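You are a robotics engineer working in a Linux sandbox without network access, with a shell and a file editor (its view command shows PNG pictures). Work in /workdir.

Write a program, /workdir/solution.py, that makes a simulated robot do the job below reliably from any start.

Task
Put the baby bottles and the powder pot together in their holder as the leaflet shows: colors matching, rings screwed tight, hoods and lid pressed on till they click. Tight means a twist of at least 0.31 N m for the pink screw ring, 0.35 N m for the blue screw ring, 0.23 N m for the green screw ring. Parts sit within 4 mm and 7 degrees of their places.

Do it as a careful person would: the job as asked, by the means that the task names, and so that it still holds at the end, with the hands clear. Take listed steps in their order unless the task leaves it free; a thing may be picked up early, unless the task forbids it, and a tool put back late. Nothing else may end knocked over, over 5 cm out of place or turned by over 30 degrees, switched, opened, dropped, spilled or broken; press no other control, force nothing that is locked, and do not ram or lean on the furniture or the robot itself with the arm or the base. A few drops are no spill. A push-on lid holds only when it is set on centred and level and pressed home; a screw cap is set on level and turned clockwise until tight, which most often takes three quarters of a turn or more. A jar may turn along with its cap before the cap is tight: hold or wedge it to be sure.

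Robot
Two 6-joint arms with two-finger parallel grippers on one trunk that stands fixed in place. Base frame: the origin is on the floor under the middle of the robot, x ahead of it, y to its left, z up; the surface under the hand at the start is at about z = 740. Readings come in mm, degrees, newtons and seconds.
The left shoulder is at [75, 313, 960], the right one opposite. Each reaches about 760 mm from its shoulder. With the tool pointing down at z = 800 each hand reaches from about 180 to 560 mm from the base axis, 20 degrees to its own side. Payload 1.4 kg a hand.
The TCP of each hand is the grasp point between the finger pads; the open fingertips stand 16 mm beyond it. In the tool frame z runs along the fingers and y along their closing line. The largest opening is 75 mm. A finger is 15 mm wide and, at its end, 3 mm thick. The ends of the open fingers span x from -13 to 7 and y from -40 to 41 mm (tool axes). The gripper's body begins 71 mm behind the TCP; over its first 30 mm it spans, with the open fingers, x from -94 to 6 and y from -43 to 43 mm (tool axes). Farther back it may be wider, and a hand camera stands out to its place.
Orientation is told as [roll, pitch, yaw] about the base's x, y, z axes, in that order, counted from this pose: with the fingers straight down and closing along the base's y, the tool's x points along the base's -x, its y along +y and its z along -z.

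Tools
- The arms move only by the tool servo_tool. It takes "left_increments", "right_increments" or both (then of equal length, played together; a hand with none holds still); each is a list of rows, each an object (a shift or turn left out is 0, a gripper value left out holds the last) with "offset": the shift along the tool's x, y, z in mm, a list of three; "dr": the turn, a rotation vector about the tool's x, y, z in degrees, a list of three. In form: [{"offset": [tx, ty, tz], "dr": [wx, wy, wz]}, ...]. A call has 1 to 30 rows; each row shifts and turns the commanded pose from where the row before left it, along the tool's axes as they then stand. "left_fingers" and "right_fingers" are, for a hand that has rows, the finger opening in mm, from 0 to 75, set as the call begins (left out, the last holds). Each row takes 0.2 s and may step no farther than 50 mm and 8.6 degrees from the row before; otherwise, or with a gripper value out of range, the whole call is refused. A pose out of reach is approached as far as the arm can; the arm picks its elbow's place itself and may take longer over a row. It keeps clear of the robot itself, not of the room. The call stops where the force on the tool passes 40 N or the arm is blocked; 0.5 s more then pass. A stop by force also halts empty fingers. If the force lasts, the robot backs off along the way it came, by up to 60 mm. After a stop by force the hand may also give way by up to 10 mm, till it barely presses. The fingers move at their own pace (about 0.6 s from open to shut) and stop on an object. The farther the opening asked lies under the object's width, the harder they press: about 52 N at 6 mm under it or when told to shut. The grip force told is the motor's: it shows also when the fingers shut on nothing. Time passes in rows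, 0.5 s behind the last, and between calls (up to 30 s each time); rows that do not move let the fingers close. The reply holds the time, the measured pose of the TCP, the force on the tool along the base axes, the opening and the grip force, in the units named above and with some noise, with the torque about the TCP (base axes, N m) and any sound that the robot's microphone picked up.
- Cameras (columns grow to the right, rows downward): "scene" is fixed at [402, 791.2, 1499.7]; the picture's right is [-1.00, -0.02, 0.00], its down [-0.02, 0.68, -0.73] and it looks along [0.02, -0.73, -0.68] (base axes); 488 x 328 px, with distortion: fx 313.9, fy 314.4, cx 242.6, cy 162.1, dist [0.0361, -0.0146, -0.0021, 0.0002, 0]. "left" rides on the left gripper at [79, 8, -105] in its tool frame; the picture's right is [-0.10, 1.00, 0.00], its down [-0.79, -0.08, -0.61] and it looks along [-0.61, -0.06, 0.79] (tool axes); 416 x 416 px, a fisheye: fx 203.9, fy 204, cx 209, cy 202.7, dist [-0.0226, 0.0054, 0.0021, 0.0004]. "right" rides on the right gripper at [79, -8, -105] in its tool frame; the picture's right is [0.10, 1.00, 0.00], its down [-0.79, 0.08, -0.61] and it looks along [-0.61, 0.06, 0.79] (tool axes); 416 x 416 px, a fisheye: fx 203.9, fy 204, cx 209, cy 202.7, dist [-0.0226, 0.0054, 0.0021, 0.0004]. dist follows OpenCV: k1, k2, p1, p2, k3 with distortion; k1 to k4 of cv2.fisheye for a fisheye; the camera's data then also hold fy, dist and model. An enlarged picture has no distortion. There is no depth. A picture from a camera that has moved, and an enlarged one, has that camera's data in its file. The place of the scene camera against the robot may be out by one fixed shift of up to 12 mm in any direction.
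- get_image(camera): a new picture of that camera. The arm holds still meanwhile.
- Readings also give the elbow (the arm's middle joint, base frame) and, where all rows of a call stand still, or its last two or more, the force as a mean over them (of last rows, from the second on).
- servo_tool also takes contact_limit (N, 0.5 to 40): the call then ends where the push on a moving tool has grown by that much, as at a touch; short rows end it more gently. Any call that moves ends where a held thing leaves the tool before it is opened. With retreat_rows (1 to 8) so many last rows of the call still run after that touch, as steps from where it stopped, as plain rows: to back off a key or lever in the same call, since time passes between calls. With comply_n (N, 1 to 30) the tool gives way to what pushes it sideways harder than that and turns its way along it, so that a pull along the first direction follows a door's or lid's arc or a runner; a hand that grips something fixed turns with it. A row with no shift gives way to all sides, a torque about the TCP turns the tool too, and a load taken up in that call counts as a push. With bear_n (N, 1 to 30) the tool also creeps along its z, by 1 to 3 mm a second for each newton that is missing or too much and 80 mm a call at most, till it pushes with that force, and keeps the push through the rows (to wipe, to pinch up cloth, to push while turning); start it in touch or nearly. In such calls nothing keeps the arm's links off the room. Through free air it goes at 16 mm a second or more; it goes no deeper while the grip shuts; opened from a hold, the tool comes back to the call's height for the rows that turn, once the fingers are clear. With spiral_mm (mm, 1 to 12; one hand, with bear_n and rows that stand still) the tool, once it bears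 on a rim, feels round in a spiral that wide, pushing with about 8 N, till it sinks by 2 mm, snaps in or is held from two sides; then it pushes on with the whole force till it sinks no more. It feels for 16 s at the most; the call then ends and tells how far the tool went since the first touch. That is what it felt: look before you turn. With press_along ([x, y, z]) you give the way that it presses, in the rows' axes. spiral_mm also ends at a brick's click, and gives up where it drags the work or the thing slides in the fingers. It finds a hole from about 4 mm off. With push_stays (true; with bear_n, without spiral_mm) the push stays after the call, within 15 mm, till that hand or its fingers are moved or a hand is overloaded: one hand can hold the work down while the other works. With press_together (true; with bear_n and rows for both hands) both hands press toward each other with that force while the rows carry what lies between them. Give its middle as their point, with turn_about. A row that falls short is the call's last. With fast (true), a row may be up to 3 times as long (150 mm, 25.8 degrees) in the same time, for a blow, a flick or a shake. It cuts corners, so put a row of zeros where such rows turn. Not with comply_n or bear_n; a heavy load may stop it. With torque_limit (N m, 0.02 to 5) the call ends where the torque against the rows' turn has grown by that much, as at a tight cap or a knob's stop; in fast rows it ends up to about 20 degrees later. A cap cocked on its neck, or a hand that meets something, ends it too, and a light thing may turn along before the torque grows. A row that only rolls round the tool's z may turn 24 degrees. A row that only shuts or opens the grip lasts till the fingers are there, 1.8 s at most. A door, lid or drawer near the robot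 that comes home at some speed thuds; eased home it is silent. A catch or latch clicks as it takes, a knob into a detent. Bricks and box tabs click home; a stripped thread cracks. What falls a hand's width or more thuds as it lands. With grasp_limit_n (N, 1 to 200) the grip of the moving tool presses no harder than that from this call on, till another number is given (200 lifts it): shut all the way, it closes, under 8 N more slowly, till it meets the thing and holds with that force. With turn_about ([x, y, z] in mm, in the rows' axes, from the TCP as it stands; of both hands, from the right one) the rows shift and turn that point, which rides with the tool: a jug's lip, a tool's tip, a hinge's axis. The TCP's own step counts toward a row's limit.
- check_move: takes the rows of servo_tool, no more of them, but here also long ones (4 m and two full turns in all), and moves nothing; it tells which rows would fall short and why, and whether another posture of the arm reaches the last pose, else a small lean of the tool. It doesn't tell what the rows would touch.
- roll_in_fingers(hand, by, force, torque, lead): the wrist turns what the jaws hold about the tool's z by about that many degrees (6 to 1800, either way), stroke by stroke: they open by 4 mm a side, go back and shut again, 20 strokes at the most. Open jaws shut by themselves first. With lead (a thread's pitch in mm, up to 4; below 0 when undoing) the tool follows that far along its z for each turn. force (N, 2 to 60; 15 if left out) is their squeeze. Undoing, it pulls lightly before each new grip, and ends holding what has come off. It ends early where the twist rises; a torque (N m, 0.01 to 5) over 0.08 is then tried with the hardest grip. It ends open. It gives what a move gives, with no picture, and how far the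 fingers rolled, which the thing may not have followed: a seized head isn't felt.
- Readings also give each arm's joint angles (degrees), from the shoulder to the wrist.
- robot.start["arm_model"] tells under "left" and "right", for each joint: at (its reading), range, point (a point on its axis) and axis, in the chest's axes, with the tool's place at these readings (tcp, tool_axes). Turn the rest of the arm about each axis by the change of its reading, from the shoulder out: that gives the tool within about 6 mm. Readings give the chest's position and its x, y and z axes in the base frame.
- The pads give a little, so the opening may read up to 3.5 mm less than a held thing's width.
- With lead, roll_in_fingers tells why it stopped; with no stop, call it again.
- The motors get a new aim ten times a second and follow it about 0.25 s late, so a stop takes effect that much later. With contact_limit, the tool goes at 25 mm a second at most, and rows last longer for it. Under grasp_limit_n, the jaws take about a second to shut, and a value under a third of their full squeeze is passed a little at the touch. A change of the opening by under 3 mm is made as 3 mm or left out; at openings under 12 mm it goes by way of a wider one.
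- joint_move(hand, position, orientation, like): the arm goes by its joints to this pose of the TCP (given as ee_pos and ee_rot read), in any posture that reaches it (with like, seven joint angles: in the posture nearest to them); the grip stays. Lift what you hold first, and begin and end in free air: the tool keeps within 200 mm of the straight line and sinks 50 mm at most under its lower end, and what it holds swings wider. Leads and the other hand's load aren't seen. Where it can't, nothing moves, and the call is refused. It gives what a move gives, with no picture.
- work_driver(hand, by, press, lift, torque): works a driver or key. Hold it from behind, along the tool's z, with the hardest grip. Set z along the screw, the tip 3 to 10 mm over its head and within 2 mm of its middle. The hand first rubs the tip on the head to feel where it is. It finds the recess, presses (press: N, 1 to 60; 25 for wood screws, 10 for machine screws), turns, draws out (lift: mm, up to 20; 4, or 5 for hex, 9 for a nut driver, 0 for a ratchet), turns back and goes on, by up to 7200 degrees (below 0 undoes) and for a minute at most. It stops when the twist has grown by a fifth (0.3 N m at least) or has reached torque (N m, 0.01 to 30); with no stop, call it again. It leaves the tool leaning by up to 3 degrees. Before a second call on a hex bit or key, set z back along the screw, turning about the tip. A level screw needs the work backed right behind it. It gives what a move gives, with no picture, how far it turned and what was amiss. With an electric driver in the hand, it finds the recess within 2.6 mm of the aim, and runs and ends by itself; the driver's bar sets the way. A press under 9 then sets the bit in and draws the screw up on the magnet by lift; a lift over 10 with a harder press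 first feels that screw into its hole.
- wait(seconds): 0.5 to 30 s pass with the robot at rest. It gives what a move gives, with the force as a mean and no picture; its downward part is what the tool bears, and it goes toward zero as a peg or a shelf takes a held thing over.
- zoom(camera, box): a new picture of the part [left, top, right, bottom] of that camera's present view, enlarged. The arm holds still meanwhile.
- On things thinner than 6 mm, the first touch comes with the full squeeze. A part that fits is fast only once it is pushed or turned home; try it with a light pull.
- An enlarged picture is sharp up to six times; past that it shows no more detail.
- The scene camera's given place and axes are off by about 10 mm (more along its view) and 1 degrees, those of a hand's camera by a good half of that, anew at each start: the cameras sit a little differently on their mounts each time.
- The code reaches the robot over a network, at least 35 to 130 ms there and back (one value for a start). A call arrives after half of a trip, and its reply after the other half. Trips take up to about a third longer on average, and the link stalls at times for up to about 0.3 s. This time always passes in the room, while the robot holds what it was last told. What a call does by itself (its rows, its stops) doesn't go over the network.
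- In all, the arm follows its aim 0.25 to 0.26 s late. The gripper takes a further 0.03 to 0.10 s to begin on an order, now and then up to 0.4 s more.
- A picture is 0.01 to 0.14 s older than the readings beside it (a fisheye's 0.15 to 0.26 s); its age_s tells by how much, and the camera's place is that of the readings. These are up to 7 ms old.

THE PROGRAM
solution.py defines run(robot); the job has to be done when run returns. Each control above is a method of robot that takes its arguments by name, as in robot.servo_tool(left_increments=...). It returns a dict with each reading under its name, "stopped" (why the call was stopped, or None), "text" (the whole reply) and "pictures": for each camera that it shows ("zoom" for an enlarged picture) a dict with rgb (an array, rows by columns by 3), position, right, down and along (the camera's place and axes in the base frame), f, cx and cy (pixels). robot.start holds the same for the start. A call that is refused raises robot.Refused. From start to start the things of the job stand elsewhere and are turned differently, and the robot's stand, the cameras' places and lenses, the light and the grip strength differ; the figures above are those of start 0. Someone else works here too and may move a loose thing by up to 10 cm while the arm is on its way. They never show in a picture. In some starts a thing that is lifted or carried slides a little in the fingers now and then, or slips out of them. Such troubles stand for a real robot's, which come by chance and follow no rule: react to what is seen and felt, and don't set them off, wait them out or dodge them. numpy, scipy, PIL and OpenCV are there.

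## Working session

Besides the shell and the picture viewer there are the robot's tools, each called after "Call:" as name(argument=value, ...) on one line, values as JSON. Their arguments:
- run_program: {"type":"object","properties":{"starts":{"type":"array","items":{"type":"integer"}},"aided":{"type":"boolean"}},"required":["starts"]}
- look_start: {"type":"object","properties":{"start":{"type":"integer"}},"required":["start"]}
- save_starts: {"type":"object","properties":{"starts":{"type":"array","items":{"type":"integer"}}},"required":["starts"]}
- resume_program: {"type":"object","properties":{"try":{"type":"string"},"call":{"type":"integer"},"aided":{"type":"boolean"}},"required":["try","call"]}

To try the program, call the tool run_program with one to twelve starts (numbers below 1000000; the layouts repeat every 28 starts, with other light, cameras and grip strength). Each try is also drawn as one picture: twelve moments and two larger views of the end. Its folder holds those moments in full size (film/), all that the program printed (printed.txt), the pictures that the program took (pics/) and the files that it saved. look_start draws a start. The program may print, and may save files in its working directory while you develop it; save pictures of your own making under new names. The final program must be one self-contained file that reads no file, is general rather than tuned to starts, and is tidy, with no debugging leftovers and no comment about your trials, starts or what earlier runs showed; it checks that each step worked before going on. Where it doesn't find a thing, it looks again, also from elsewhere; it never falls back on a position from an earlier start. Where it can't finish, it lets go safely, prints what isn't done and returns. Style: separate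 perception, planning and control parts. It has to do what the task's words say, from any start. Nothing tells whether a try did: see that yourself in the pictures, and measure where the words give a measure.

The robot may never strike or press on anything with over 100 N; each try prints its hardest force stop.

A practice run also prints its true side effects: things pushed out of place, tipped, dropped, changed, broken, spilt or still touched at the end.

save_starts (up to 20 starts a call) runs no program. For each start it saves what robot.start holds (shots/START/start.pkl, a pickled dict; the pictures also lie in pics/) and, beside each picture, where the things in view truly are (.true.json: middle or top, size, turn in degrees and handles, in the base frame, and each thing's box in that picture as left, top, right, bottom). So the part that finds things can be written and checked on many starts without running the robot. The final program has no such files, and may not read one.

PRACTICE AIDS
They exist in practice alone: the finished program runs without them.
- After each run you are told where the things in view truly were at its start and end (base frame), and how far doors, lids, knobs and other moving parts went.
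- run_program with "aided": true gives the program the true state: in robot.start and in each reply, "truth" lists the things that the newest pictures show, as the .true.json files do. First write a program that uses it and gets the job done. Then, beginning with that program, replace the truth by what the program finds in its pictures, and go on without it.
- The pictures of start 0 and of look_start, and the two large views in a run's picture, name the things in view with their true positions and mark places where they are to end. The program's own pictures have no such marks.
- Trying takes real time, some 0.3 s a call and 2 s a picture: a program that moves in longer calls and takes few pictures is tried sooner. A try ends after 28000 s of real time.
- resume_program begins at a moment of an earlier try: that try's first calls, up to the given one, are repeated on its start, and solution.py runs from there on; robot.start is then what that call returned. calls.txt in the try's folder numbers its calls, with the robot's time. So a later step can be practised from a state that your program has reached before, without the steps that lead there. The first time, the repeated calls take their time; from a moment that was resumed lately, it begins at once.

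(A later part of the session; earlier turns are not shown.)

```bash
cd /workdir; sed -n 305,362p src/j_job.py; cat src/i_control.py
```

```text
                self.glance(arm)
                if goal.kind != "well":
                    self.look_at_held(arm)
        self.travel(arm, shifted(end, 40 * Z))
        self.lay_down(arm, end)

    def seat_stance(self, arm, well):
        end = self.planner.stance(self.hold, self.hold.part.seated(well), arm.tool)
        if end is None:
            raise Mishap("its place can't be reached")
        return end

    def sight_seat(self, arm, well):
        """Looks at the held part and at its stack; tells the tool's pose at the seat."""
        hold, stack, tried = self.hold, self.planner.stack(well), []
        for _ in range(4):
            hover = shifted(self.seat_stance(arm, well), hold.handling.lift * Z)
            tried.append(self.planner.viewpoint(hold, hover, stack[-1], tried))
            self.travel(arm, tried[-1])
            if self.glance(arm) > 25:
                continue
            self.look_at_held(arm)
            if hold.part.kind == "teat" and abs(hold.foot[0]) > 7.5:
                raise Mishap("it sits at the edge of the fingers")
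            foot = self.look_at_stack(arm, stack)
            if foot is not None:
                return shifted(self.seat_stance(arm, well), foot - well.foot)
        raise self.doubt(stack)

    def close_in(self, arm, well, end):
        """Brings the held part from high over its seat to just over it, by sight; tells the seat's place."""
        hold, handling = self.hold, self.hold.handling
        seat = apply(end, hold.foot)
        self.travel(arm, shifted(end, handling.lift * Z))
        seat = np.r_[self.look_at_seat(arm, well, seat)[:2], seat[2]]
        for _ in range(3):
            over = shifted(end, seat - apply(end, hold.foot))
            tools = [shifted(over, height * Z) for height in (arm.tool[2, 3] - over[2, 3], handling.gate)]
            self.check(arm, arm.line(*tools, speed=10.0, rest=2))
            arm.adapt(0.8)
            before, seat = seat, self.look_at_seat(arm, well, seat)
            if length(flat(seat - before)) < 4.5:
                break
        return seat

    def lower_on(self, arm, well, end, aside):
        """Lowers the held part onto its seat, or that far aside of it; tells the seat's place and if it is down."""
        hold, kind = self.hold, self.hold.part.kind
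        seat = self.close_in(arm, well, end)
        point = apply(hold.inside, hold.part.shape.centre * (kind == "vent"))
        aside = aside * unit(flat(arm.tool[:3, 0]))
        arm.centre(point, seat + aside, 0.7)
        if kind == "teat":
            seat = self.look_at_seat(arm, well, seat)
            arm.centre(point, seat + aside, 0.7)
            if length(flat(seat + aside - apply(arm.tool, hold.foot))) > 2.6:   # it would be tipped off the knob
                return seat, False
        self.check(arm, arm.line(shifted(arm.tool, (seat - apply(arm.tool, hold.foot))[2] * Z), speed=6.0, rest=1))


# =============================================================================
# Control
# =============================================================================

FELL_SHORT = "it fell short"
IDLE = np.zeros((3, 3))


def read_pose(reply, hand):
    rotation = Rotation.from_euler("xyz", reply[hand + "_ee_rot"], degrees=True).as_matrix()
    return pose(reply[hand + "_ee_pos"], rotation @ DOWN)


def read_joints(reply, hand):
    """The joint angles, sharpened by the finer reading of the TCP."""
    q = np.delete(np.array(reply[hand + "_joint angles"], float), 2)
    told, reckoned = read_pose(reply, hand), forward(hand, q)
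    miss = np.r_[told[:3, 3] - reckoned[:3, 3], turn_vector(told[:3, :3] @ reckoned[:3, :3].T)]
    weight = 1 / np.array([0.1, 0.1, 0.1, 0.07, 0.07, 0.07])
    slope = weight[:, None] * jacobian(hand, q)
    return q + np.linalg.solve(slope.T @ slope + np.eye(6) / 0.06 ** 2, slope.T @ (weight * miss))


def steps_between(poses):
    """The steps from pose to pose, cut up where they are too long for a row."""
    steps = []
    for step in inverse(poses[:-1]) @ poses[1:]:
        count = int(max(length(step[:3, 3]) / 49.0, length(turn_vector(step[:3, :3])) / 8.5)) + 1
        marks = blend(pose(), step, np.linspace(0, 1, count + 1))
        steps += list(inverse(marks[:-1]) @ marks[1:])
    return steps


class Arm:
    """One arm with its readings. Its joints trail their aims by friction, droop, and give under the tool's effort.

    All three are made up for here. An effort is a point in tool axes, a force exerted there, and a torque.
    """

    def __init__(self, body, hand):
        self.body, self.hand = body, hand
        picture = body.reply["pictures"][hand]
        self.lens = Lens(picture)
        self.model = ArmModel(hand, inverse(read_pose(body.reply, hand)) @ camera_pose(picture))
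        self.q, self.command = read_joints(body.reply, hand), None
        self.slack, self.way, self.droop = np.zeros((3, 6))
        self.effort = IDLE
        self.trail = np.array([0.25, 0.7, 0.4, 0.55, 0.45, 0.5])

    @property
    def tool(self):
        return self.model.tool(self.q, self.slack)

    @property
    def opening(self):
        return self.reading("gripper_width")

    @property
    def aim(self):
        """The joint angles that the motors are now told to hold."""
        q = inverse_kinematics(self.hand, self.command)
        return np.where(np.isnan(q), self.q, q)

    def reading(self, name):
        return self.body.reply[f"{self.hand}_{name}"]

    def torques(self, q):
        return joint_torques(self.hand, q, *self.effort)

    def note(self, way):
        q = read_joints(self.body.reply, self.hand) - FLEX * self.torques(self.q)
        self.slack = np.where(way != 0, way, np.clip(self.slack + (q - self.q) / 0.3, -1, 1))
        self.q = q

    def lag(self, most):
        """How much more than expected the joints that have last moved lag behind their aims.

        That tells nothing under an effort, or with the elbow nearly straight.
        """
        surprise = np.clip(self.aim - self.q - self.droop - self.trail * self.way, -most, most)
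        return surprise * (self.way != 0) * (self.effort is IDLE and self.aim[2] > 22)

    def learn(self):
        surprise = self.lag(0.8)
        self.droop = self.droop + 0.15 * surprise
        self.trail = np.clip(self.trail + 0.15 * surprise * self.way, 0.1, 1.3)

    def adapt(self, most=1.2):
        """Fits the droop to the present posture and load; for an arm that has come to rest in free air."""
        if self.command is not None:
            self.droop = np.clip(self.droop + self.lag(most), -2.2, 2.2)

    def relax(self):
        """Ends the tool's effort. After a stop the commanded pose is not known; it is set to the measured one then."""
        if self.command is not None and self.effort is not IDLE:
            self.body.exert({self.hand: IDLE})
        if self.command is None:
            self.command, self.way, self.effort = read_pose(self.body.reply, self.hand), np.zeros(6), IDLE
            with suppress(Mishap):   # it is refused close to the other hand
                self.body.call("joint_move", hand=self.hand, position=self.reading("ee_pos"),
                               orientation=self.reading("ee_rot"), like=self.reading("joint angles"))

    def exerting(self, effort):
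        """The steps of the commanded pose that change the tool's effort where it stands."""
        if self.command is None:
            self.relax()
        before, self.effort = self.torques(self.q), effort
        aims = self.aim + np.linspace(0, 1, 5)[:, None] * GIVE * (self.torques(self.q) - before)
        aims = np.clip(aims[1:], JOINT_MIN, JOINT_MAX)
        return steps_between(np.concatenate([self.command[None], forward(self.hand, aims)]))

    def steps(self, route, speed, pushing):
        """The steps of the commanded pose that lead the joints along a route; notes the way that each last moves."""
        if self.command is None or not pushing:
            self.relax()
        path = paced(self.hand, np.vstack([self.q, route]), speed)
        ways, way, turning = [], np.zeros(6), self.q.copy()
        for q in path:
            moved = (np.abs(q - turning) > 0.12) | ((q - turning) * way > 0)
            way = np.where(moved, np.sign(q - turning), way)
            turning = np.where(moved, q, turning)
            ways.append(way)
        aims = path + self.droop + self.trail * np.array(ways) + GIVE * self.torques(path)
        aims, self.way = np.clip(aims, JOINT_MIN, JOINT_MAX), way
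        return steps_between(np.concatenate([self.command[None], forward(self.hand, aims)]))

    def move(self, route, speed=40.0, **options):
        """Follows a route; a soft part that gives way in the grip stops the arm as if lost, so it goes on then."""
        for _ in range(3):
            stopped = self.body.move({self.hand: route}, speed, **options)
            if "left the tool" not in (stopped or ""):
                break
            route = route[min(length(np.array(route) - self.q).argmin() + 1, len(route) - 1):]
        return stopped

    def line(self, *tools, speed=22.0, **options):
        """Moves the tool straight from pose to pose; tells why it stopped, if it did."""
        ends = [self.tool, *tools]
        path = self.model.nearest(np.concatenate([blend(a, b, np.linspace(0.2, 1, 5)) for a, b in zip(ends, tools)]))
        reached = joint_room(path) > -2
        if not reached[-1]:
            raise Mishap("it is out of reach")
        return self.move(path[reached], speed, **options)

    def centre(self, point, target, within, plane=np.array([X, Y])):
        """Lines a point in tool axes up with a target by the wrist's joints, which have the least friction."""
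        before = np.inf
        for _ in range(4):
            miss = plane @ (target - apply(self.tool, point))
            if not within < length(miss) < before + 0.7:
                break
            before = length(miss)
            self.relax()
            slope = plane @ jacobian(self.hand, self.q, apply(forward(self.hand, self.q), point))[:3, 3:5]
            change = np.clip(np.linalg.solve(slope.T @ slope + 0.2 * np.eye(2), slope.T @ miss), -1.5, 1.5)
            resting, change = self.aim - self.trail * self.way, np.r_[0, 0, 0, change, 0]
            self.way = way = np.sign(change) * (np.abs(change) > 0.1)
            goal = np.where(way != 0, self.q + change + self.droop + self.trail * way, resting)
            run_up = goal - way * (2 * self.trail + 0.9)
            commands = forward(self.hand, np.array([self.aim, run_up, run_up, (run_up + goal) / 2, goal, goal]))
            self.body.play({self.hand: steps_between(commands)}, {self.hand: way})

    def hold(self, rows, **options):
        return self.body.play({self.hand: rows * [pose()]}, **options)

    def open(self, width):
        self.relax()
        self.hold(2, **{self.hand + "_fingers": float(width)})

    def shut(self, handling):
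        for _ in range(2):
            if not self.hold(6, grasp_limit_n=handling.force, **{self.hand + "_fingers": handling.least}):
                break

    def holds(self, handling):
        """Whether there is something between the shut fingers; a light grip that does not show is read again."""
        if self.reading("grasp_force") < 1:
            self.body.call("wait", seconds=0.5)
        return self.reading("grasp_force") > 0.5 and self.opening > 0.5 * handling.width

    def grip(self, handling):
        """Shuts the fingers; tells if they have what they are meant to. If not, they are opened again."""
        self.shut(handling)
        if self.holds(handling) and abs(self.opening - handling.width) < handling.give:
            return True
        self.open(handling.opening)
        return False

    def push(self, point, force):
        """Pushes straight down at a point in tool axes, which has to be in touch; tells why it stopped, if it did."""
        return self.body.exert({self.hand: (point, -force * Z, 0.0)})

    def bear_down(self, depth):
        """Lowers the tool that far or till something holds it up, and leaves it resting there."""
        self.line(shifted(self.tool, -depth * Z), speed=5.0, rest=2)
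        self.command = None
        self.relax()

    def feel_round(self):
        """Lets the tool, which bears on a rim, seek the opening in a spiral."""
        self.hold(4, bear_n=8, press_along=(-self.tool[2, :3]).tolist(), spiral_mm=4)
        self.command = None

    def picture(self):
        return Picture(self.body.call("get_image", camera=self.hand)["pictures"][self.hand], self)

    def enlarged(self, region):
        return self.body.call("zoom", camera=self.hand, box=region)["pictures"]["zoom"]

    def close_up(self, parts, margin, floor=0.0):
        return Picture(self.enlarged(framing(self.lens, self.tool @ self.model.mount, parts, margin, floor)), self)


class Body:
    """The robot's controls, with the state of both arms kept up to date. sounds is all that it has heard."""

    def __init__(self, robot):
        self.robot, self.reply, self.sounds = robot, robot.start, []
        self.arms = {hand: Arm(self, hand) for hand in SIDE}

    def call(self, control, ways=None, **arguments):
        try:
            reply = getattr(self.robot, control)(**arguments)
        except self.robot.Refused as refusal:
            raise Mishap(f"a call was refused ({refusal})") from refusal
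        if reply.get("heard"):
            self.sounds.append(str(reply["heard"]))
        if "left_ee_pos" in reply:
            self.reply = reply
            for hand, arm in self.arms.items():
                arm.note((ways or {}).get(hand, np.zeros(6)))
        return reply

    def play(self, steps, ways=None, **options):
        """Plays a list of steps for each moving hand; tells why it stopped, if it did."""
        count = max(len(own) for own in steps.values())
        for first in range(0, count, 30):
            chunks = {hand: [*own, *count * [pose()]][first:min(first + 30, count)] for hand, own in steps.items()}
            rows = {hand + "_increments": [{"offset": step[:3, 3].tolist(), "dr": turn_vector(step[:3, :3]).tolist()}
                                           for step in chunk] for hand, chunk in chunks.items()}
            stopped = self.call("servo_tool", ways, **rows, **options)["stopped"]
            for hand, chunk in chunks.items():
                arm = self.arms[hand]
                known = arm.command is not None and not stopped
                arm.command = np.linalg.multi_dot([arm.command, *chunk]) if known else None
            if stopped:
                return stopped
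        return None

    def exert(self, efforts):
        """Changes the effort of each given hand; tells why it stopped, if it did."""
        return self.play({hand: self.arms[hand].exerting(effort) + 2 * [pose()] for hand, effort in efforts.items()})

    def move(self, routes, speed=40.0, rest=0, pushing=False, **options):
        """Moves each hand through its list of joint angles and rests some rows; tells why it stopped, if it did."""
        steps = {hand: self.arms[hand].steps(route, speed, pushing) + rest * [pose()] for hand, route in routes.items()}
        stopped = self.play(steps, {hand: self.arms[hand].way for hand in routes}, **options)
        for hand in () if stopped else routes:
            arm = self.arms[hand]
            wanted, there = forward(hand, routes[hand][-1]), forward(hand, arm.q)
            if np.abs(arm.q - routes[hand][-1]).max() > 3.5 and not pushing:
                arm.command, arm.droop = None, arm.droop / 2
            else:
                arm.learn()
            miss = (there - wanted)[:3, 3] * [1.0, 1.0, 0.4]   # a load makes the arm sag
            if length(miss) > 26 or length(turn_vector(wanted[:3, :3].T @ there[:3, :3])) > 7 + 5 * pushing:
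                arm.command, stopped = None, FELL_SHORT
        return stopped
```

```bash
cd /workdir; cat src/h_plan.py
```

```text
# =============================================================================
# Planning
# =============================================================================

SPINS = np.arange(0.0, 360.0, 10.0)
BLOCKER_COST = 8.0
HOP_COST = 3.0
ROLLING = ("bottle", "feeder", "pot", "hood")
TWIST = 50.0
STAND_OFF = 140.0
OTHER = {"left": "right", "right": "left"}


@dataclass
class Handling:
    """How a kind of part is gripped and set in its place."""
    height: float   # of the grip on the part's axis
    depth: float    # of the grip beyond the TCP
    floor: float    # the height on the part that the fingertips stay over
    width: float
    opening: float
    force: float
    early: float    # how far over its last height it is let go
    gate: float     # how far over that it has to be centred
    lift: float     # how far over that it is clear of its stack
    leeway: float   # how far over that it may seem to be when it is in its place
    ease: float     # the lean of the tool that begins to make setting it in place harder
    leans: tuple = ((-60, 70),)
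    skew: float = 0.0   # of the fingers' closing line against the square to the part's axis
    least: float = 0.0   # the opening that the fingers shut to at most
    give: float = 4.0   # by how much the opening may differ from the width
    care: float = 1.0   # how much an awkward posture counts when it is set in its place

    def __post_init__(self):
        self.lean = np.concatenate([np.arange(low, high + 1, 2.5) for low, high in self.leans])
        lean = self.lean[:, None] + 0 * SPINS
        tip = (FINGERTIP - self.depth) * np.cos(np.radians(lean)) + 8.0 * np.abs(np.sin(np.radians(lean)))
        height = np.maximum(self.height, self.floor + tip)
        rotations = about(2, SPINS) @ about(0, self.skew) @ tool_rotation(0.0, lean)
        self.grasps = pose(height[..., None] * Z, rotations) @ pose(-self.depth * Z)


HANDLING = {
    "bottle": Handling(72.0, 8.0, 0.0, 51.3, 68, 40, 0.0, 30, 55, 12.0, 28),
    "pot": Handling(40.0, 8.0, 30.0, 51.5, 68, 40, 0.0, 30, 55, 12.0, 28),
    "vent": Handling(87.5, 8.0, 0.0, 33.5, 48, 22, 8.0, 9, 100, 5.0, 40, ((-110, 135),)),
    "teat": Handling(9.0, 10.5, 9.0, 22.4, 44, 8, 7.0, 10, 33, 5.5, 9, least=22.0, give=2.4, care=2.5),
    "ring": Handling(7.0, 10.5, 2.5, 51.3, 66, 45, 6.4, 16, 62, 6.5, 15),
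    "feeder": Handling(107.5, 8.0, 96.0, 51.3, 66, 59, 0.0, 30, 55, 12.0, 22),
    "hood": Handling(24.0, 6.0, 10.0, 50.3, 66, 40, 0.0, 13, 56, 7.5, 14, give=8.0),
    "lid": Handling(7.0, 10.5, 2.5, 51.3, 66, 59, 0.0, 13, 40, 6.0, 14),
    "well": Handling(12.0, 8.0, 5.0, 63.7, 74, 59, 0.0, 0, 45, 0.0, 45),
}
# Grips that only serve to bring a part out of a tight or a far place: a vent's tube, its head with the very
# fingertips, a ring's collar, a teat's tip, and the side of what has fallen over.
SPARE_GRIPS = {
    **{kind: [replace(HANDLING[kind], leans=((-135, -62.5), (72.5, 135)))] for kind in ROLLING},
    "vent": [Handling(48.0, 11.5, 0.0, 7.4, 24, 22, 0.0, 0, 0, 0.0, 45, ((-135, -65), (82.5, 135))),
             *(replace(HANDLING["vent"], depth=10.5, opening=45, skew=skew) for skew in (-12.0, 12.0))],
    "ring": [Handling(18.0, 12.5, 16.0, 43.0, 58, 25, 0.0, 0, 0, 0.0, 45, ((-60, 57.5),))],
    "teat": [Handling(29.0, 11.0, 0.0, 10.0, 32, 8, 0.0, 0, 0, 0.0, 45, give=6.0)],
}
# The second hand's grip on a feeder's body while the ring is tightened.
STEADYING = Handling(42.0, 1.0, 0.0, 51.3, 75, 59, 0.0, 0, 0, 0.0, 0, ((-90, -90),))


class Mishap(Exception):
    """A step did not go as planned."""


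@dataclass
class Carry:
    """One hand takes a part and sets it down. grasp is the tool in the part's frame, end the tool's last pose."""
    hand: str
    part: Part
    handling: Handling
    lean: float
    grasp: np.ndarray
    goal: Part
    end: np.ndarray
    cost: float


@dataclass
class Hold:
    """A part in a hand. inside is its pose in tool axes now, taken the same at first, origin its former pose."""
    hand: str
    part: Part
    handling: Handling
    inside: np.ndarray
    taken: np.ndarray
    origin: np.ndarray

    @property
    def foot(self):
        return self.inside[:3, 3]

    @property
    def skin(self):
        """The load's surface in tool axes; a well stands for the whole holder."""
        offsets = WELL_OFFSETS - WELL_OFFSETS[WELL_ORDER.index(self.part.colour)] if self.part.kind == "well" else [0]
        return np.vstack([apply(self.inside, self.part.shape.skin + offset * X) for offset in offsets])


def approach_height(part):
    """How far over its grasp the open fingers are clear of a part."""
    handling = HANDLING[part.kind]
    if part.axis[2] < 0.9:
        return max(45.0, part.shape.radius + 36)
    return max(handling.lift, 45.0, part.shape.height - handling.height + 22)


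def strain(points):
    """A quick guess, for each hand, of how awkward it is to work at points on the table."""
    radius = np.array([length(flat(points - arm_base(hand))) for hand in SIDE])
    return (np.maximum(radius - 440, 0) / 90) ** 2 + (np.maximum(290 - radius, 0) / 60) ** 2


def cheapest(costs):
    return min(own.min() for own in costs.values())


def longest_run(flags):
    """First index and length of the longest run of true flags round a circle."""
    twice = np.r_[flags, flags]
    return max(((i, int(np.argmin(np.r_[twice[i:i + len(flags)], False]))) for i in range(len(flags))),
               key=lambda run: run[1])


def hands_apart(hand, tools, other_tool):
    """The gap between the two open hands, for each pose of one of them."""
    (own, own_radii), (other, other_radii) = (gripper_balls(h, WIDEST) for h in (hand, OTHER[hand]))
    distances = length(apply(tools, own)[:, :, None] - apply(other_tool, other))
    return (distances - other_radii - own_radii[:, None]).min((1, 2))


def paced(hand, route, speed):
    """Joint angles along a route, one set for each row of at most speed mm."""
    knots = np.linspace(0, len(route) - 1, 24 * (len(route) - 1) + 1)
    fine = np.stack([np.interp(knots, np.arange(len(route)), column) for column in route.T], 1)
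    poses = forward(hand, fine)
    steps = inverse(poses[:-1]) @ poses[1:]
    cost = np.maximum(length(steps[:, :3, 3]), 6.0 * length(turn_vector(steps[:, :3, :3])))
    done = np.r_[0, np.cumsum(cost + 1e-6)]
    count = int(np.ceil(done[-1] / speed))
    count += min(count - 1, 2)
    pace = np.minimum(np.minimum(np.arange(1, count + 1), np.arange(count, 0, -1)), 3.0)
    marks = np.cumsum(pace) / pace.sum() * done[-1]
    return np.stack([np.interp(marks, done, column) for column in fine.T], 1)


class Planner:
    """Chooses grasps, resting places and ways for the arms.

    site holds the wells as they are to stand, stacks the kinds of part that go into each, and failed the carries
    that went wrong, so that they are next tried in another way. grace is by how much the margins are narrowed.
    """

    def __init__(self, models, room, parts):
        self.models, self.room, self.parts = models, room, parts
        self.site, self.stacks, self.failed, self.grace = self.wells, dict(STACKS), [], 0.0
        self.front = min(part.centre[0] for part in parts)

    @property
    def wells(self):
        return [part for part in self.parts if part.kind == "well"]

    def others(self, *parts):
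        return [other for other in self.parts if other not in parts]

    def moving_with(self, part):
        return self.wells if part.kind == "well" else [part]

    def stack(self, well):
        return [well] + sorted((p for p in self.parts if p.well is well), key=lambda p: STEPS.index(p.kind))

    def later(self, part, well):
        """What will stand round a part when its turn comes."""
        step = STEPS.index(part.kind)
        stacks = [Part(kind, own.colour, pose()).seated(own) for own in self.site for kind in self.stacks[own.colour]
                  if STEPS.index(kind) < step + (own is not well)]
        return self.site + stacks + [p for p in self.others(part) if p.loose and STEPS.index(p.kind) >= step]

    def gaps(self, hand, q, opening, obstacles, load=np.zeros((0, 3))):
        """How far the arm and its load stay from the table, the robot's body, the room and each obstacle."""
        middles, radii = gripper_balls(hand, opening)
        tools, joints = self.models[hand].tool(q), arm_chain(hand, q)[1]
        forearm = joints[:, 3:4] + np.array([[0.0], [0.25], [0.5]]) * (joints[:, 2:3] - joints[:, 3:4])
        points = np.concatenate([forearm, apply(tools, np.vstack([middles, load]))], 1)
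        radii = np.r_[np.full(3, 38.0), radii, np.zeros(len(load))]
        gaps = np.full((3 + len(obstacles), len(q)), 99.0)
        gaps[0] = (points[..., 2] - TABLE - radii).min(1)
        gaps[1] = (body_distance(points) - radii)[:, 3:].min(1)
        gaps[2] = (self.room.distance(points) - radii).min(1)
        for row, part in zip(gaps[3:], obstacles):
            near = (length(points[:, ::3] - part.centre) < 150).any(1)
            row[near] = (part.shape.distance(apply(inverse(part.pose), points[near])) - radii).min(1)
        return gaps

    def rate(self, hand, tools, lift, opening, obstacles, ease, under_way=False):
        """The cost of working at each tool pose, coming down from lift mm above it; inf where that can't be.

        A plan that is under way has narrower margins, so that it need not be given up for a small correction.
        """
        grace = min(self.grace + 3.0 * under_way, 6.0)
        q, high = self.models[hand].joints(tools), self.models[hand].nearest(shifted(tools, lift * Z), 2 * grace)
        room = np.minimum(joint_room(q), joint_room(high)) + grace / 2
        fit = (room > 2.5) & (np.minimum(q[..., 2], high[..., 2]) > 21 - grace) & (np.abs(tools[..., 2, 1]) < 0.65)
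        costs = np.full(fit.shape, np.inf)
        if fit.any():
            q, gaps = q[fit], self.gaps(hand, q[fit], opening, obstacles) + grace
            price = np.r_[np.inf, np.inf, [BLOCKER_COST if part.loose else np.inf for part in obstacles]]
            leaning = (angle_between(tools[fit][:, :3, 2], -Z) / ease) ** 2 + 6 * tools[fit][:, 2, 1] ** 2
            cramped = 1.5 * ramp(room[fit], 14, 2) ** 2 + 0.3 * (q[:, 5] / 90) ** 2
            stretched = 2 * ramp(q[:, 2], 55, 21) ** 2 + 4 * ramp(q[:, 2], 40, 21) ** 2
            crowded = (2 * ramp(gaps[1:], 16, 2) ** 2 + np.where(gaps[1:] < 2, price[:, None], 0)).sum(0)
            costs[fit] = np.where(gaps[0] < max(1.5, grace - 2), np.inf, leaning + cramped + stretched + crowded)
        return costs

    def picks(self, part, obstacles, handling=None):
        """For each hand, the costs of taking the part or of setting it down there, by lean and spin."""
        handling = handling or HANDLING[part.kind]
        tools = part.frame @ handling.grasps
        askew = np.abs(SPINS % 180 - 90) * (part.kind == "well")   # the holder is best gripped along its length
        tools[:, askew > 30] = np.nan
        if part.kind == "well":
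            obstacles = obstacles + [part.at(part.pose @ pose(way * WELL_PITCH * X)) for way in (-1, 1)]
        return {hand: self.rate(hand, tools, approach_height(part), handling.opening, obstacles, 45) + (askew / 15) ** 2
                for hand in SIDE}

    def seats(self, goal, obstacles):
        handling = HANDLING[goal.kind]
        tools = shifted(goal.frame @ handling.grasps, handling.early * Z)
        blind = 4 * ramp(handling.lean, 58, 75)[:, None]   # the camera then looks past the stack
        return {hand: handling.care * self.rate(hand, tools, handling.lift, handling.opening, obstacles, handling.ease)
                + blind for hand in SIDE}

    def still_fits(self, carry):
        """Whether a carry's grasp can be taken as things now stand."""
        part, opening = carry.part, carry.handling.opening
        obstacles = [p.at(p.pose, fixed=True) for p in self.others(*self.moving_with(part))]
        tools = (part.frame @ carry.grasp)[None]
        return np.isfinite(self.rate(carry.hand, tools, 30.0, opening, obstacles, 45, True)[0])

    def stance(self, hold, goal, now):
        """The tool pose that sets a held part down at its goal, not far from the pose now; None if there is none."""
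        handling, spins = hold.handling, np.arange(0.0, 1 if goal.kind == "well" else 360, 5.0)
        tools = goal.frame @ pose(rotation=about(2, spins)) @ inverse(hold.inside)
        tips = apply(tools[0], gripper_balls(hold.hand, handling.width)[0])[:, 2].min()
        tools = shifted(tools, Z * (handling.early if goal.well else np.clip(TABLE + 2 - tips, 0, 8)))
        obstacles = [p.at(p.pose, fixed=True) for p in self.others(*self.moving_with(hold.part))]
        lift, ease = (handling.lift, handling.ease) if goal.well else (30.0, 45)
        costs = self.rate(hold.hand, tools, lift, handling.opening, obstacles, ease, True)
        costs += angle_between(tools[:, :3, 0], now[:3, 0]) / 120
        return tools[costs.argmin()] if np.isfinite(costs.min()) else None

    def refuge(self, hold, now):
        """A tool pose that puts a held part back where it was, or else on a free place of the table."""
        part = hold.part.at(hold.origin)
        back = [[part]] if part.skin[:, 2].min() < TABLE + 12 else []
        free = list(itertools.islice(self.resting_places(hold.part), 60 * part.loose))
        places = free + back if part.kind == "teat" else back + free   # a teat is best taken anew from an easy place
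        stances = (self.stance(replace(hold, inside=inside), rest, now)
                   for inside in (hold.inside, hold.taken) for ways in places for rest in ways)
        return next((tool for tool in stances if tool is not None), None)

    def touch(self, part):
        """The hand and the tool pose with which shut fingertips best rest on a part's top."""
        top = part.foot + part.shape.height * Z
        tools = pose(top, tool_rotation(SPINS, np.arange(0.0, 41.0, 5.0)[:, None])) @ pose(-FINGERTIP * Z)
        obstacles = [other for other in self.others(part) if other.well is not part.well]
        costs = {hand: self.rate(hand, tools, 30.0, 0.0, obstacles, 15) for hand in SIDE}
        hand = min(costs, key=lambda own: costs[own].min())
        if np.isinf(costs[hand].min()):
            raise Mishap("there is no room to press it")
        return hand, tools.reshape(-1, 4, 4)[costs[hand].argmin()]

    def viewpoint(self, hold, hover, top, tried):
        """A new tool pose near hover from which the camera looks down on a stack's top, past what the hand holds."""
        model, gripper = self.models[hold.hand], gripper_blocks(hold.handling.width)
        offsets = [radius * direction(SPINS[::3]) + height * Z for radius, height in ((52, 5), (52, 40), (30, 40))]
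        tools = shifted(hover, np.vstack(offsets + [5 * Z]))
        q, rim = model.joints(tools), top.centre + (top.shape.radius + 4) * direction(SPINS[::2])
        gaps = self.gaps(hold.hand, np.nan_to_num(q), hold.handling.width, self.others(hold.part), hold.skin).min(0)
< truncated lines 287-290 >
...          camera = tool @ model.mount
            sight = top.centre - camera[:3, 3]
            bodies = [(block, tool) for block in gripper] + [(hold.part.shape, tool @ hold.inside)]
            askew = ((angle_between(sight, -Z) - 14) / 22) ** 2 + (angle_between(sight, camera[:3, 2]) / 45) ** 4
            costs[index] += askew + 6 * occluded(camera[:3, 3], rim, bodies).mean() + (tool - hover)[2, 3] / 60
        return tools[costs.argmin()]

    def join(self, part, picks, goal, places, handling=None):
        """The best carry. Both ends share the lean; only for the holder they share the spin, too."""
        handling, options = handling or HANDLING[part.kind], []
        for hand in SIDE:
            rest = places[hand] if part.kind == "well" else places[hand].min(1, keepdims=True)
            total = picks[hand] + rest
            for failed in (carry for carry in self.failed if carry.part is part and carry.hand == hand):
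                total = total + 1.5 * ramp(np.abs(handling.lean - failed.lean), 12, 0)[:, None]
            row, spin = np.unravel_index(total.argmin(), total.shape)
            last = spin if part.kind == "well" else places[hand][row].argmin()
            end = shifted(goal.frame @ handling.grasps[row, last], handling.early * Z * bool(goal.well))
            options.append(Carry(hand, part, handling, handling.lean[row], handling.grasps[row, spin], goal, end,
                                 total[row, spin]))
        return min(options, key=lambda carry: carry.cost)

    def resting_places(self, part, well=None, reserved=np.zeros((0, 3))):
        """Free places on the table for a part on its way to a well, the most promising first."""
        spots = np.array(box(np.arange(self.front, 620, 22.0), np.arange(-500, 501, 22.0), [TABLE]))
        taken = np.vstack([other.skin for other in self.others(part) + self.site] + [reserved])
        margin = np.minimum(length(flat(spots[:, None] - taken)).min(1), self.room.space(spots) + 6) - part.shape.reach
        promise = ((strain(part.centre)[:, None] + 0.4 * strain(spots)).min(0) + length(spots - part.centre) / 600
                   + (strain((well or part).foot)[:, None] + strain(spots)).min(0) + 2 * ramp(margin, 70, 15) ** 2)
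        lying = part.kind == "vent" or part.kind in ROLLING and abs(part.axis[2]) < 0.9
        promise[(margin < 18) | (length(flat(spots - part.centre)) < 45) & (not lying)] = np.inf
        while np.isfinite(promise.min()):
            spot = spots[promise.argmin()]
            promise[length(spots - spot) < 40] = np.inf
            ways = [part.at(resting_pose(spot - part.shape.centre[2] * direction(azimuth), azimuth,
                                         *(FALLEN_RESTS | USUAL_RESTS)[part.kind][0]))
                    for azimuth in SPINS[::2] if lying]
            yield [part.at(pose(spot))][:part.kind != "vent"] + [
                way for way in ways
                if self.room.space(way.skin).min() > 10 and length(flat(way.skin[:, None] - taken)).min() > 14]

    def hop(self, part, reserved=np.zeros((0, 3))):
        """The carry to a resting place from which the part gets to its well best, at the cost of both."""
        well, others = self.well_for(part), self.others(part)
        grips = [(handling, self.picks(part, others, handling))
                 for handling in [HANDLING[part.kind]] + SPARE_GRIPS.get(part.kind, [])]
        handling, picks = min(grips, key=lambda grip: cheapest(grip[1]) + 3 * (grip is not grips[0]))
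        later, goal = self.later(part, well), part.seated(well)
        seats, options = self.seats(goal, later), []
        for ways in itertools.islice(self.resting_places(part, well, reserved), 50 * np.isfinite(cheapest(picks))):
            for rest in ways:
                carry = self.join(part, picks, rest, self.picks(rest, others, handling), handling)
                if np.isfinite(carry.cost):
                    carry.cost += min(self.join(rest, self.picks(rest, later), goal, seats).cost, 15.0)
                    options.append(carry)
            if len(options) >= (10 if part.axis[2] > 0.9 and part.kind != "vent" else 40):
                break
        return min(options, key=lambda carry: carry.cost, default=None)

    def well_for(self, part):
        """The well that a loose part is meant for: the one it is over, or else by its rank from right to left."""
        alike = sorted((p for p in self.parts if p.loose and p.name == part.name), key=lambda p: p.centre[1])
        filled = [p.well.colour for p in self.parts if p.kind == part.kind and p.well]
        colours = [c for c in WELL_ORDER if (part.kind, part.colour) in kit({c: self.stacks[c]}) and c not in filled]
        wells = sorted((well for well in self.site if well.colour in colours), key=lambda well: well.foot[1])
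        under = [w for w in wells if length(flat(w.foot - part.centre)) < 22 and part.centre[2] > TABLE + 70]
        return (under + [wells[alike.index(part)]])[0]

    def unblocked(self, carry, depth=0):
        """The carry itself or, where a loose part is in its way, the carry that takes that one aside."""
        if carry is None or not np.isfinite(carry.cost) or depth > 3:
            raise Mishap("there is no way to take it")
        obstacles = [part for part in self.others(carry.part) if part.loose]
        tools = np.array([carry.part.frame @ carry.grasp, carry.end])
        opening = carry.handling.opening
        gaps = self.gaps(carry.hand, self.models[carry.hand].joints(tools), opening, obstacles)[3:].min(1)
        if gaps.min(initial=99) >= 2:
            return carry
        blocker = obstacles[gaps.argmin()]
        reserved = apply(tools, gripper_balls(carry.hand, opening)[0]).reshape(-1, 3)
        return self.unblocked(self.hop(blocker, reserved), depth + 1)

    def somehow(self, plan, *arguments):
        """What a way of planning yields, with narrower margins if nothing else helps."""
        for grace in (0.0, 2.5, 5.0):
            self.grace = grace
            with suppress(Mishap):
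                return plan(*arguments)
        raise Mishap("there is no way to take it")

    def next_carry(self, part, hops):
        """The next carry on a loose part's way into the holder; hops tells how many it has had."""
        well, others = self.well_for(part), self.others(part)
        picks, goal = self.picks(part, others), part.seated(well)
        carry = self.join(part, picks, goal, self.seats(goal, others))
        if carry.cost > HOP_COST * (1 + hops) + cheapest(picks) or np.isinf(carry.cost):
            hop = self.hop(part)
            if hop and hop.cost + HOP_COST * (1 + hops) < carry.cost:
                carry = hop
        return self.unblocked(carry)

    def rescue(self):
        """A carry that brings out a part which could not be taken once the holder is filled, if there is one."""
        for part in (p for p in self.parts if p.loose):
            well = self.well_for(part)
            later = cheapest(self.picks(part, self.later(part, well)))
            if later > 5 and later > 2 + cheapest(self.picks(part, self.others(part))):
                return self.unblocked(self.hop(part))
        return None

    def site_costs(self, feet):
        """For holders whose wells stand at the given feet, a guess of what the job would cost."""
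        radius = np.array([length(flat(feet - arm_base(hand))) for hand in SIDE])
        screwing = ((np.maximum(radius - 440, 0) / 45) ** 2 + (np.maximum(290 - radius, 0) / 30) ** 2).min(0)
        costs = screwing[:, :3].sum(1) + 3 * (ramp(self.room.distance(feet + 60 * Z), 130, 50) ** 2).sum(1)
        for part in (p for p in self.parts if p.loose):
            there = strain(feet[:, WELL_ORDER.index(self.well_for(part).colour)])
            direct = (np.maximum(strain(part.centre)[:, None], there) + 2 * there).min(0)
            costs += np.minimum(direct, HOP_COST + strain(part.centre).min() + 2 * there.min(0))
            gap = length(flat(feet[:, :, None] - part.skin[::3])).min((1, 2)) - 50
            costs += HOP_COST * np.where(gap < 6, 1.0, 0.2 * ramp(gap, 50, 6))
        return costs

    def holder_carry(self):
        """Chooses where the holder is to stand and tells the next carry toward that; none if it stands well."""
        wells = self.site = self.wells
        poses = np.array(box(np.arange(self.front, 540, 15.0), np.arange(-300, 301, 20.0), np.arange(-180, 180, 10.0)))
        feet = flat(poses)[:, None] + WELL_OFFSETS[:, None] * direction(poses[:, 2:]) + wells[0].foot[2] * Z
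        swing = np.abs(wrap(poses[:, 2] - heading(wells[0].pose[:3, 0])))
        keep = (self.room.space(feet).min(1) > 48) & (swing < 115) & (feet[..., 0].min(1) >= self.front)
        costs = self.site_costs(feet[keep]) + 2 * HOP_COST + swing[keep] / 60
        staying = self.site_costs(np.array([[well.foot for well in wells]]))[0]
        picks = {index: self.picks(wells[index], self.others(*wells)) for index in (1, 2)}
        for place in poses[keep][np.argsort(costs)[:min(200, np.sum(costs < staying))]]:
            site = holder_wells(flat(place), place[2])
            in_way = [part for part in self.others(*wells)
                      if min(length(flat(part.skin - well.foot)).min() for well in site) < 56]
            rest = [part for part in self.others(*wells, *in_way)]
            carry = min((self.join(wells[i], picks[i], site[i], self.picks(site[i], rest)) for i in picks),
                        key=lambda option: option.cost)
            if np.isfinite(carry.cost):
                self.site = site
                if not in_way:
                    return self.unblocked(carry)
                return self.unblocked(self.hop(in_way[0]))
        if staying > costs.min(initial=np.inf) + 25:
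            raise Mishap("the holder is out of reach")
        return None

    @staticmethod
    def detours(start, goal):
        """Ways between two sets of joint angles, from the straight one to those that rise or draw the arm in."""
        up = np.array([0, -1, 0, 1, 0, 0])
        rises = sorted(itertools.product((0, 6, 13, 22), repeat=2), key=sum)
        for first, second in rises:
            yield [start + first * up, goal + second * up]
        for drawn_in in ([10, 90, 70], [-8, 85, 80]):
            for first, second in rises:
                middle = [np.r_[q[0], drawn_in, 90, q[5]] for q in (start, goal)]
                yield [start + first * up, *middle, goal + second * up]

    def route(self, hand, start, goal, opening, obstacles, load, upright=None):
        """Joint angles on the clearest way through the air. upright is an axis of the tool that has to stay so."""
        model, best = self.models[hand], (-np.inf, None)
        for knots in self.detours(start, goal):
            knots = np.clip(knots, JOINT_MIN + 1, JOINT_MAX - 1)
            path = np.vstack([start, paced(hand, np.vstack([start, knots, goal]), 20.0)])
            tools = model.tool(path)
            if upright is not None:
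                level = model.joints(turned(tools, align(tools[:, :3, :3] @ upright, Z), tools[:, :3, 3]))[1:-1]
                path[1:-1] = np.where(joint_room(level)[:, None] > 0, level, path[1:-1])
            gaps = self.gaps(hand, path, opening, obstacles, load)
            gone = np.r_[0, np.cumsum(length(np.diff(tools[:, :3, 3], axis=0)))]
            wanted = np.minimum(gaps[:, :1] + 0.1 * gone, gaps[:, -1:] + 0.1 * (gone[-1] - gone)).clip(max=25)
            score = (gaps - wanted).min() + 3
            if score > best[0] + 1:
                best = (score, path[1:])
            if score >= 0:
                break
        return best[1]

    def stroke(self, ring, hands=SIDE):
        """The hand and the tool poses of the best clockwise stroke round a ring."""
        handling, options = HANDLING["ring"], []
        tools = ring.frame @ handling.grasps[np.isin(handling.lean, np.arange(0, 46, 5))]
        obstacles = [part for part in self.others(ring) if part.well is not ring.well]
        for hand in hands:
            for row, costs in zip(tools, self.rate(hand, tools, 50.0, handling.opening, obstacles, 20)):
                first, count = longest_run(costs < min(costs.min() + 3, BLOCKER_COST))
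                run = (first + np.arange(count))[::-1][:19] % len(SPINS)
                if count > 4:
                    options.append((600 / (10 * len(run) - 10) + costs[run].mean(), hand, row[run]))
        if not options:
            raise Mishap("there is no room to turn it")
        return min(options, key=lambda option: option[0])[1:]

    def lifting(self, feeder):
        """The carry that takes a feeder out of its well and back into it."""
        others = self.others(feeder)
        return self.unblocked(self.join(feeder, self.picks(feeder, others), feeder, self.seats(feeder, others)))

    def margins(self, hand, tools, obstacles, load=np.zeros((0, 3))):
        """For each pose of the open hand, the lesser of the degrees left to its joints and of the mm left round it."""
        q = self.models[hand].joints(tools)
        room = np.minimum(joint_room(q), np.nan_to_num(q[:, 2]) - 21)
        fit = room > 0
        if fit.any():
            room[fit] = np.minimum(room[fit], self.gaps(hand, q[fit], WIDEST, obstacles, load).min(0) - 15)
        return room

    def meeting(self, hold):
        """Where in the air a held feeder is best twisted: the pose of the tool that holds it and that of the other.

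        The feeder leans toward the side of the hand on its ring, so that both hands come from above.
        """
        helper, obstacles, count = OTHER[hold.hand], self.others(hold.part), len(SPINS)
        grips, holds = pose(rotation=about(2, SPINS)) @ inverse(hold.inside), STEADYING.grasps[0]
        swept = (np.arange(count)[:, None] - np.arange(int(TWIST / 10) + 1)) % count
        apart = hands_apart(hold.hand, grips, holds[0])[swept].min(-1)
        apart = apart[(np.arange(count) - np.arange(count)[:, None]) % count]
        options = []
        for x, y, z, azimuth in itertools.product((340, 390), (-40, 40), (930, 985, 1040), (105, 125)):
            frame = pose([x, y, z], about(2, SIDE[hold.hand] * azimuth) @ about(1, 45)) @ pose(-hold.part.shape.centre)
            twisting = self.margins(hold.hand, frame @ grips, obstacles, hold.skin)[swept].min(-1)
            steadying = np.min([self.margins(helper, frame @ holds @ pose(-back * Z), obstacles) + back / 20
                                for back in (0, STAND_OFF / 2, STAND_OFF)], 0)
            scores = np.minimum(np.minimum(steadying[:, None], twisting), apart - 12)
            spin, own = np.unravel_index(scores.argmax(), scores.shape)
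            if scores.max() > 2:
                options.append((min(scores.max(), 14) - z / 40, frame @ grips[own], frame @ holds[spin]))
        if not options:
            raise Mishap("there is no room for both hands")
        return max(options, key=lambda option: option[0])[1:]
```

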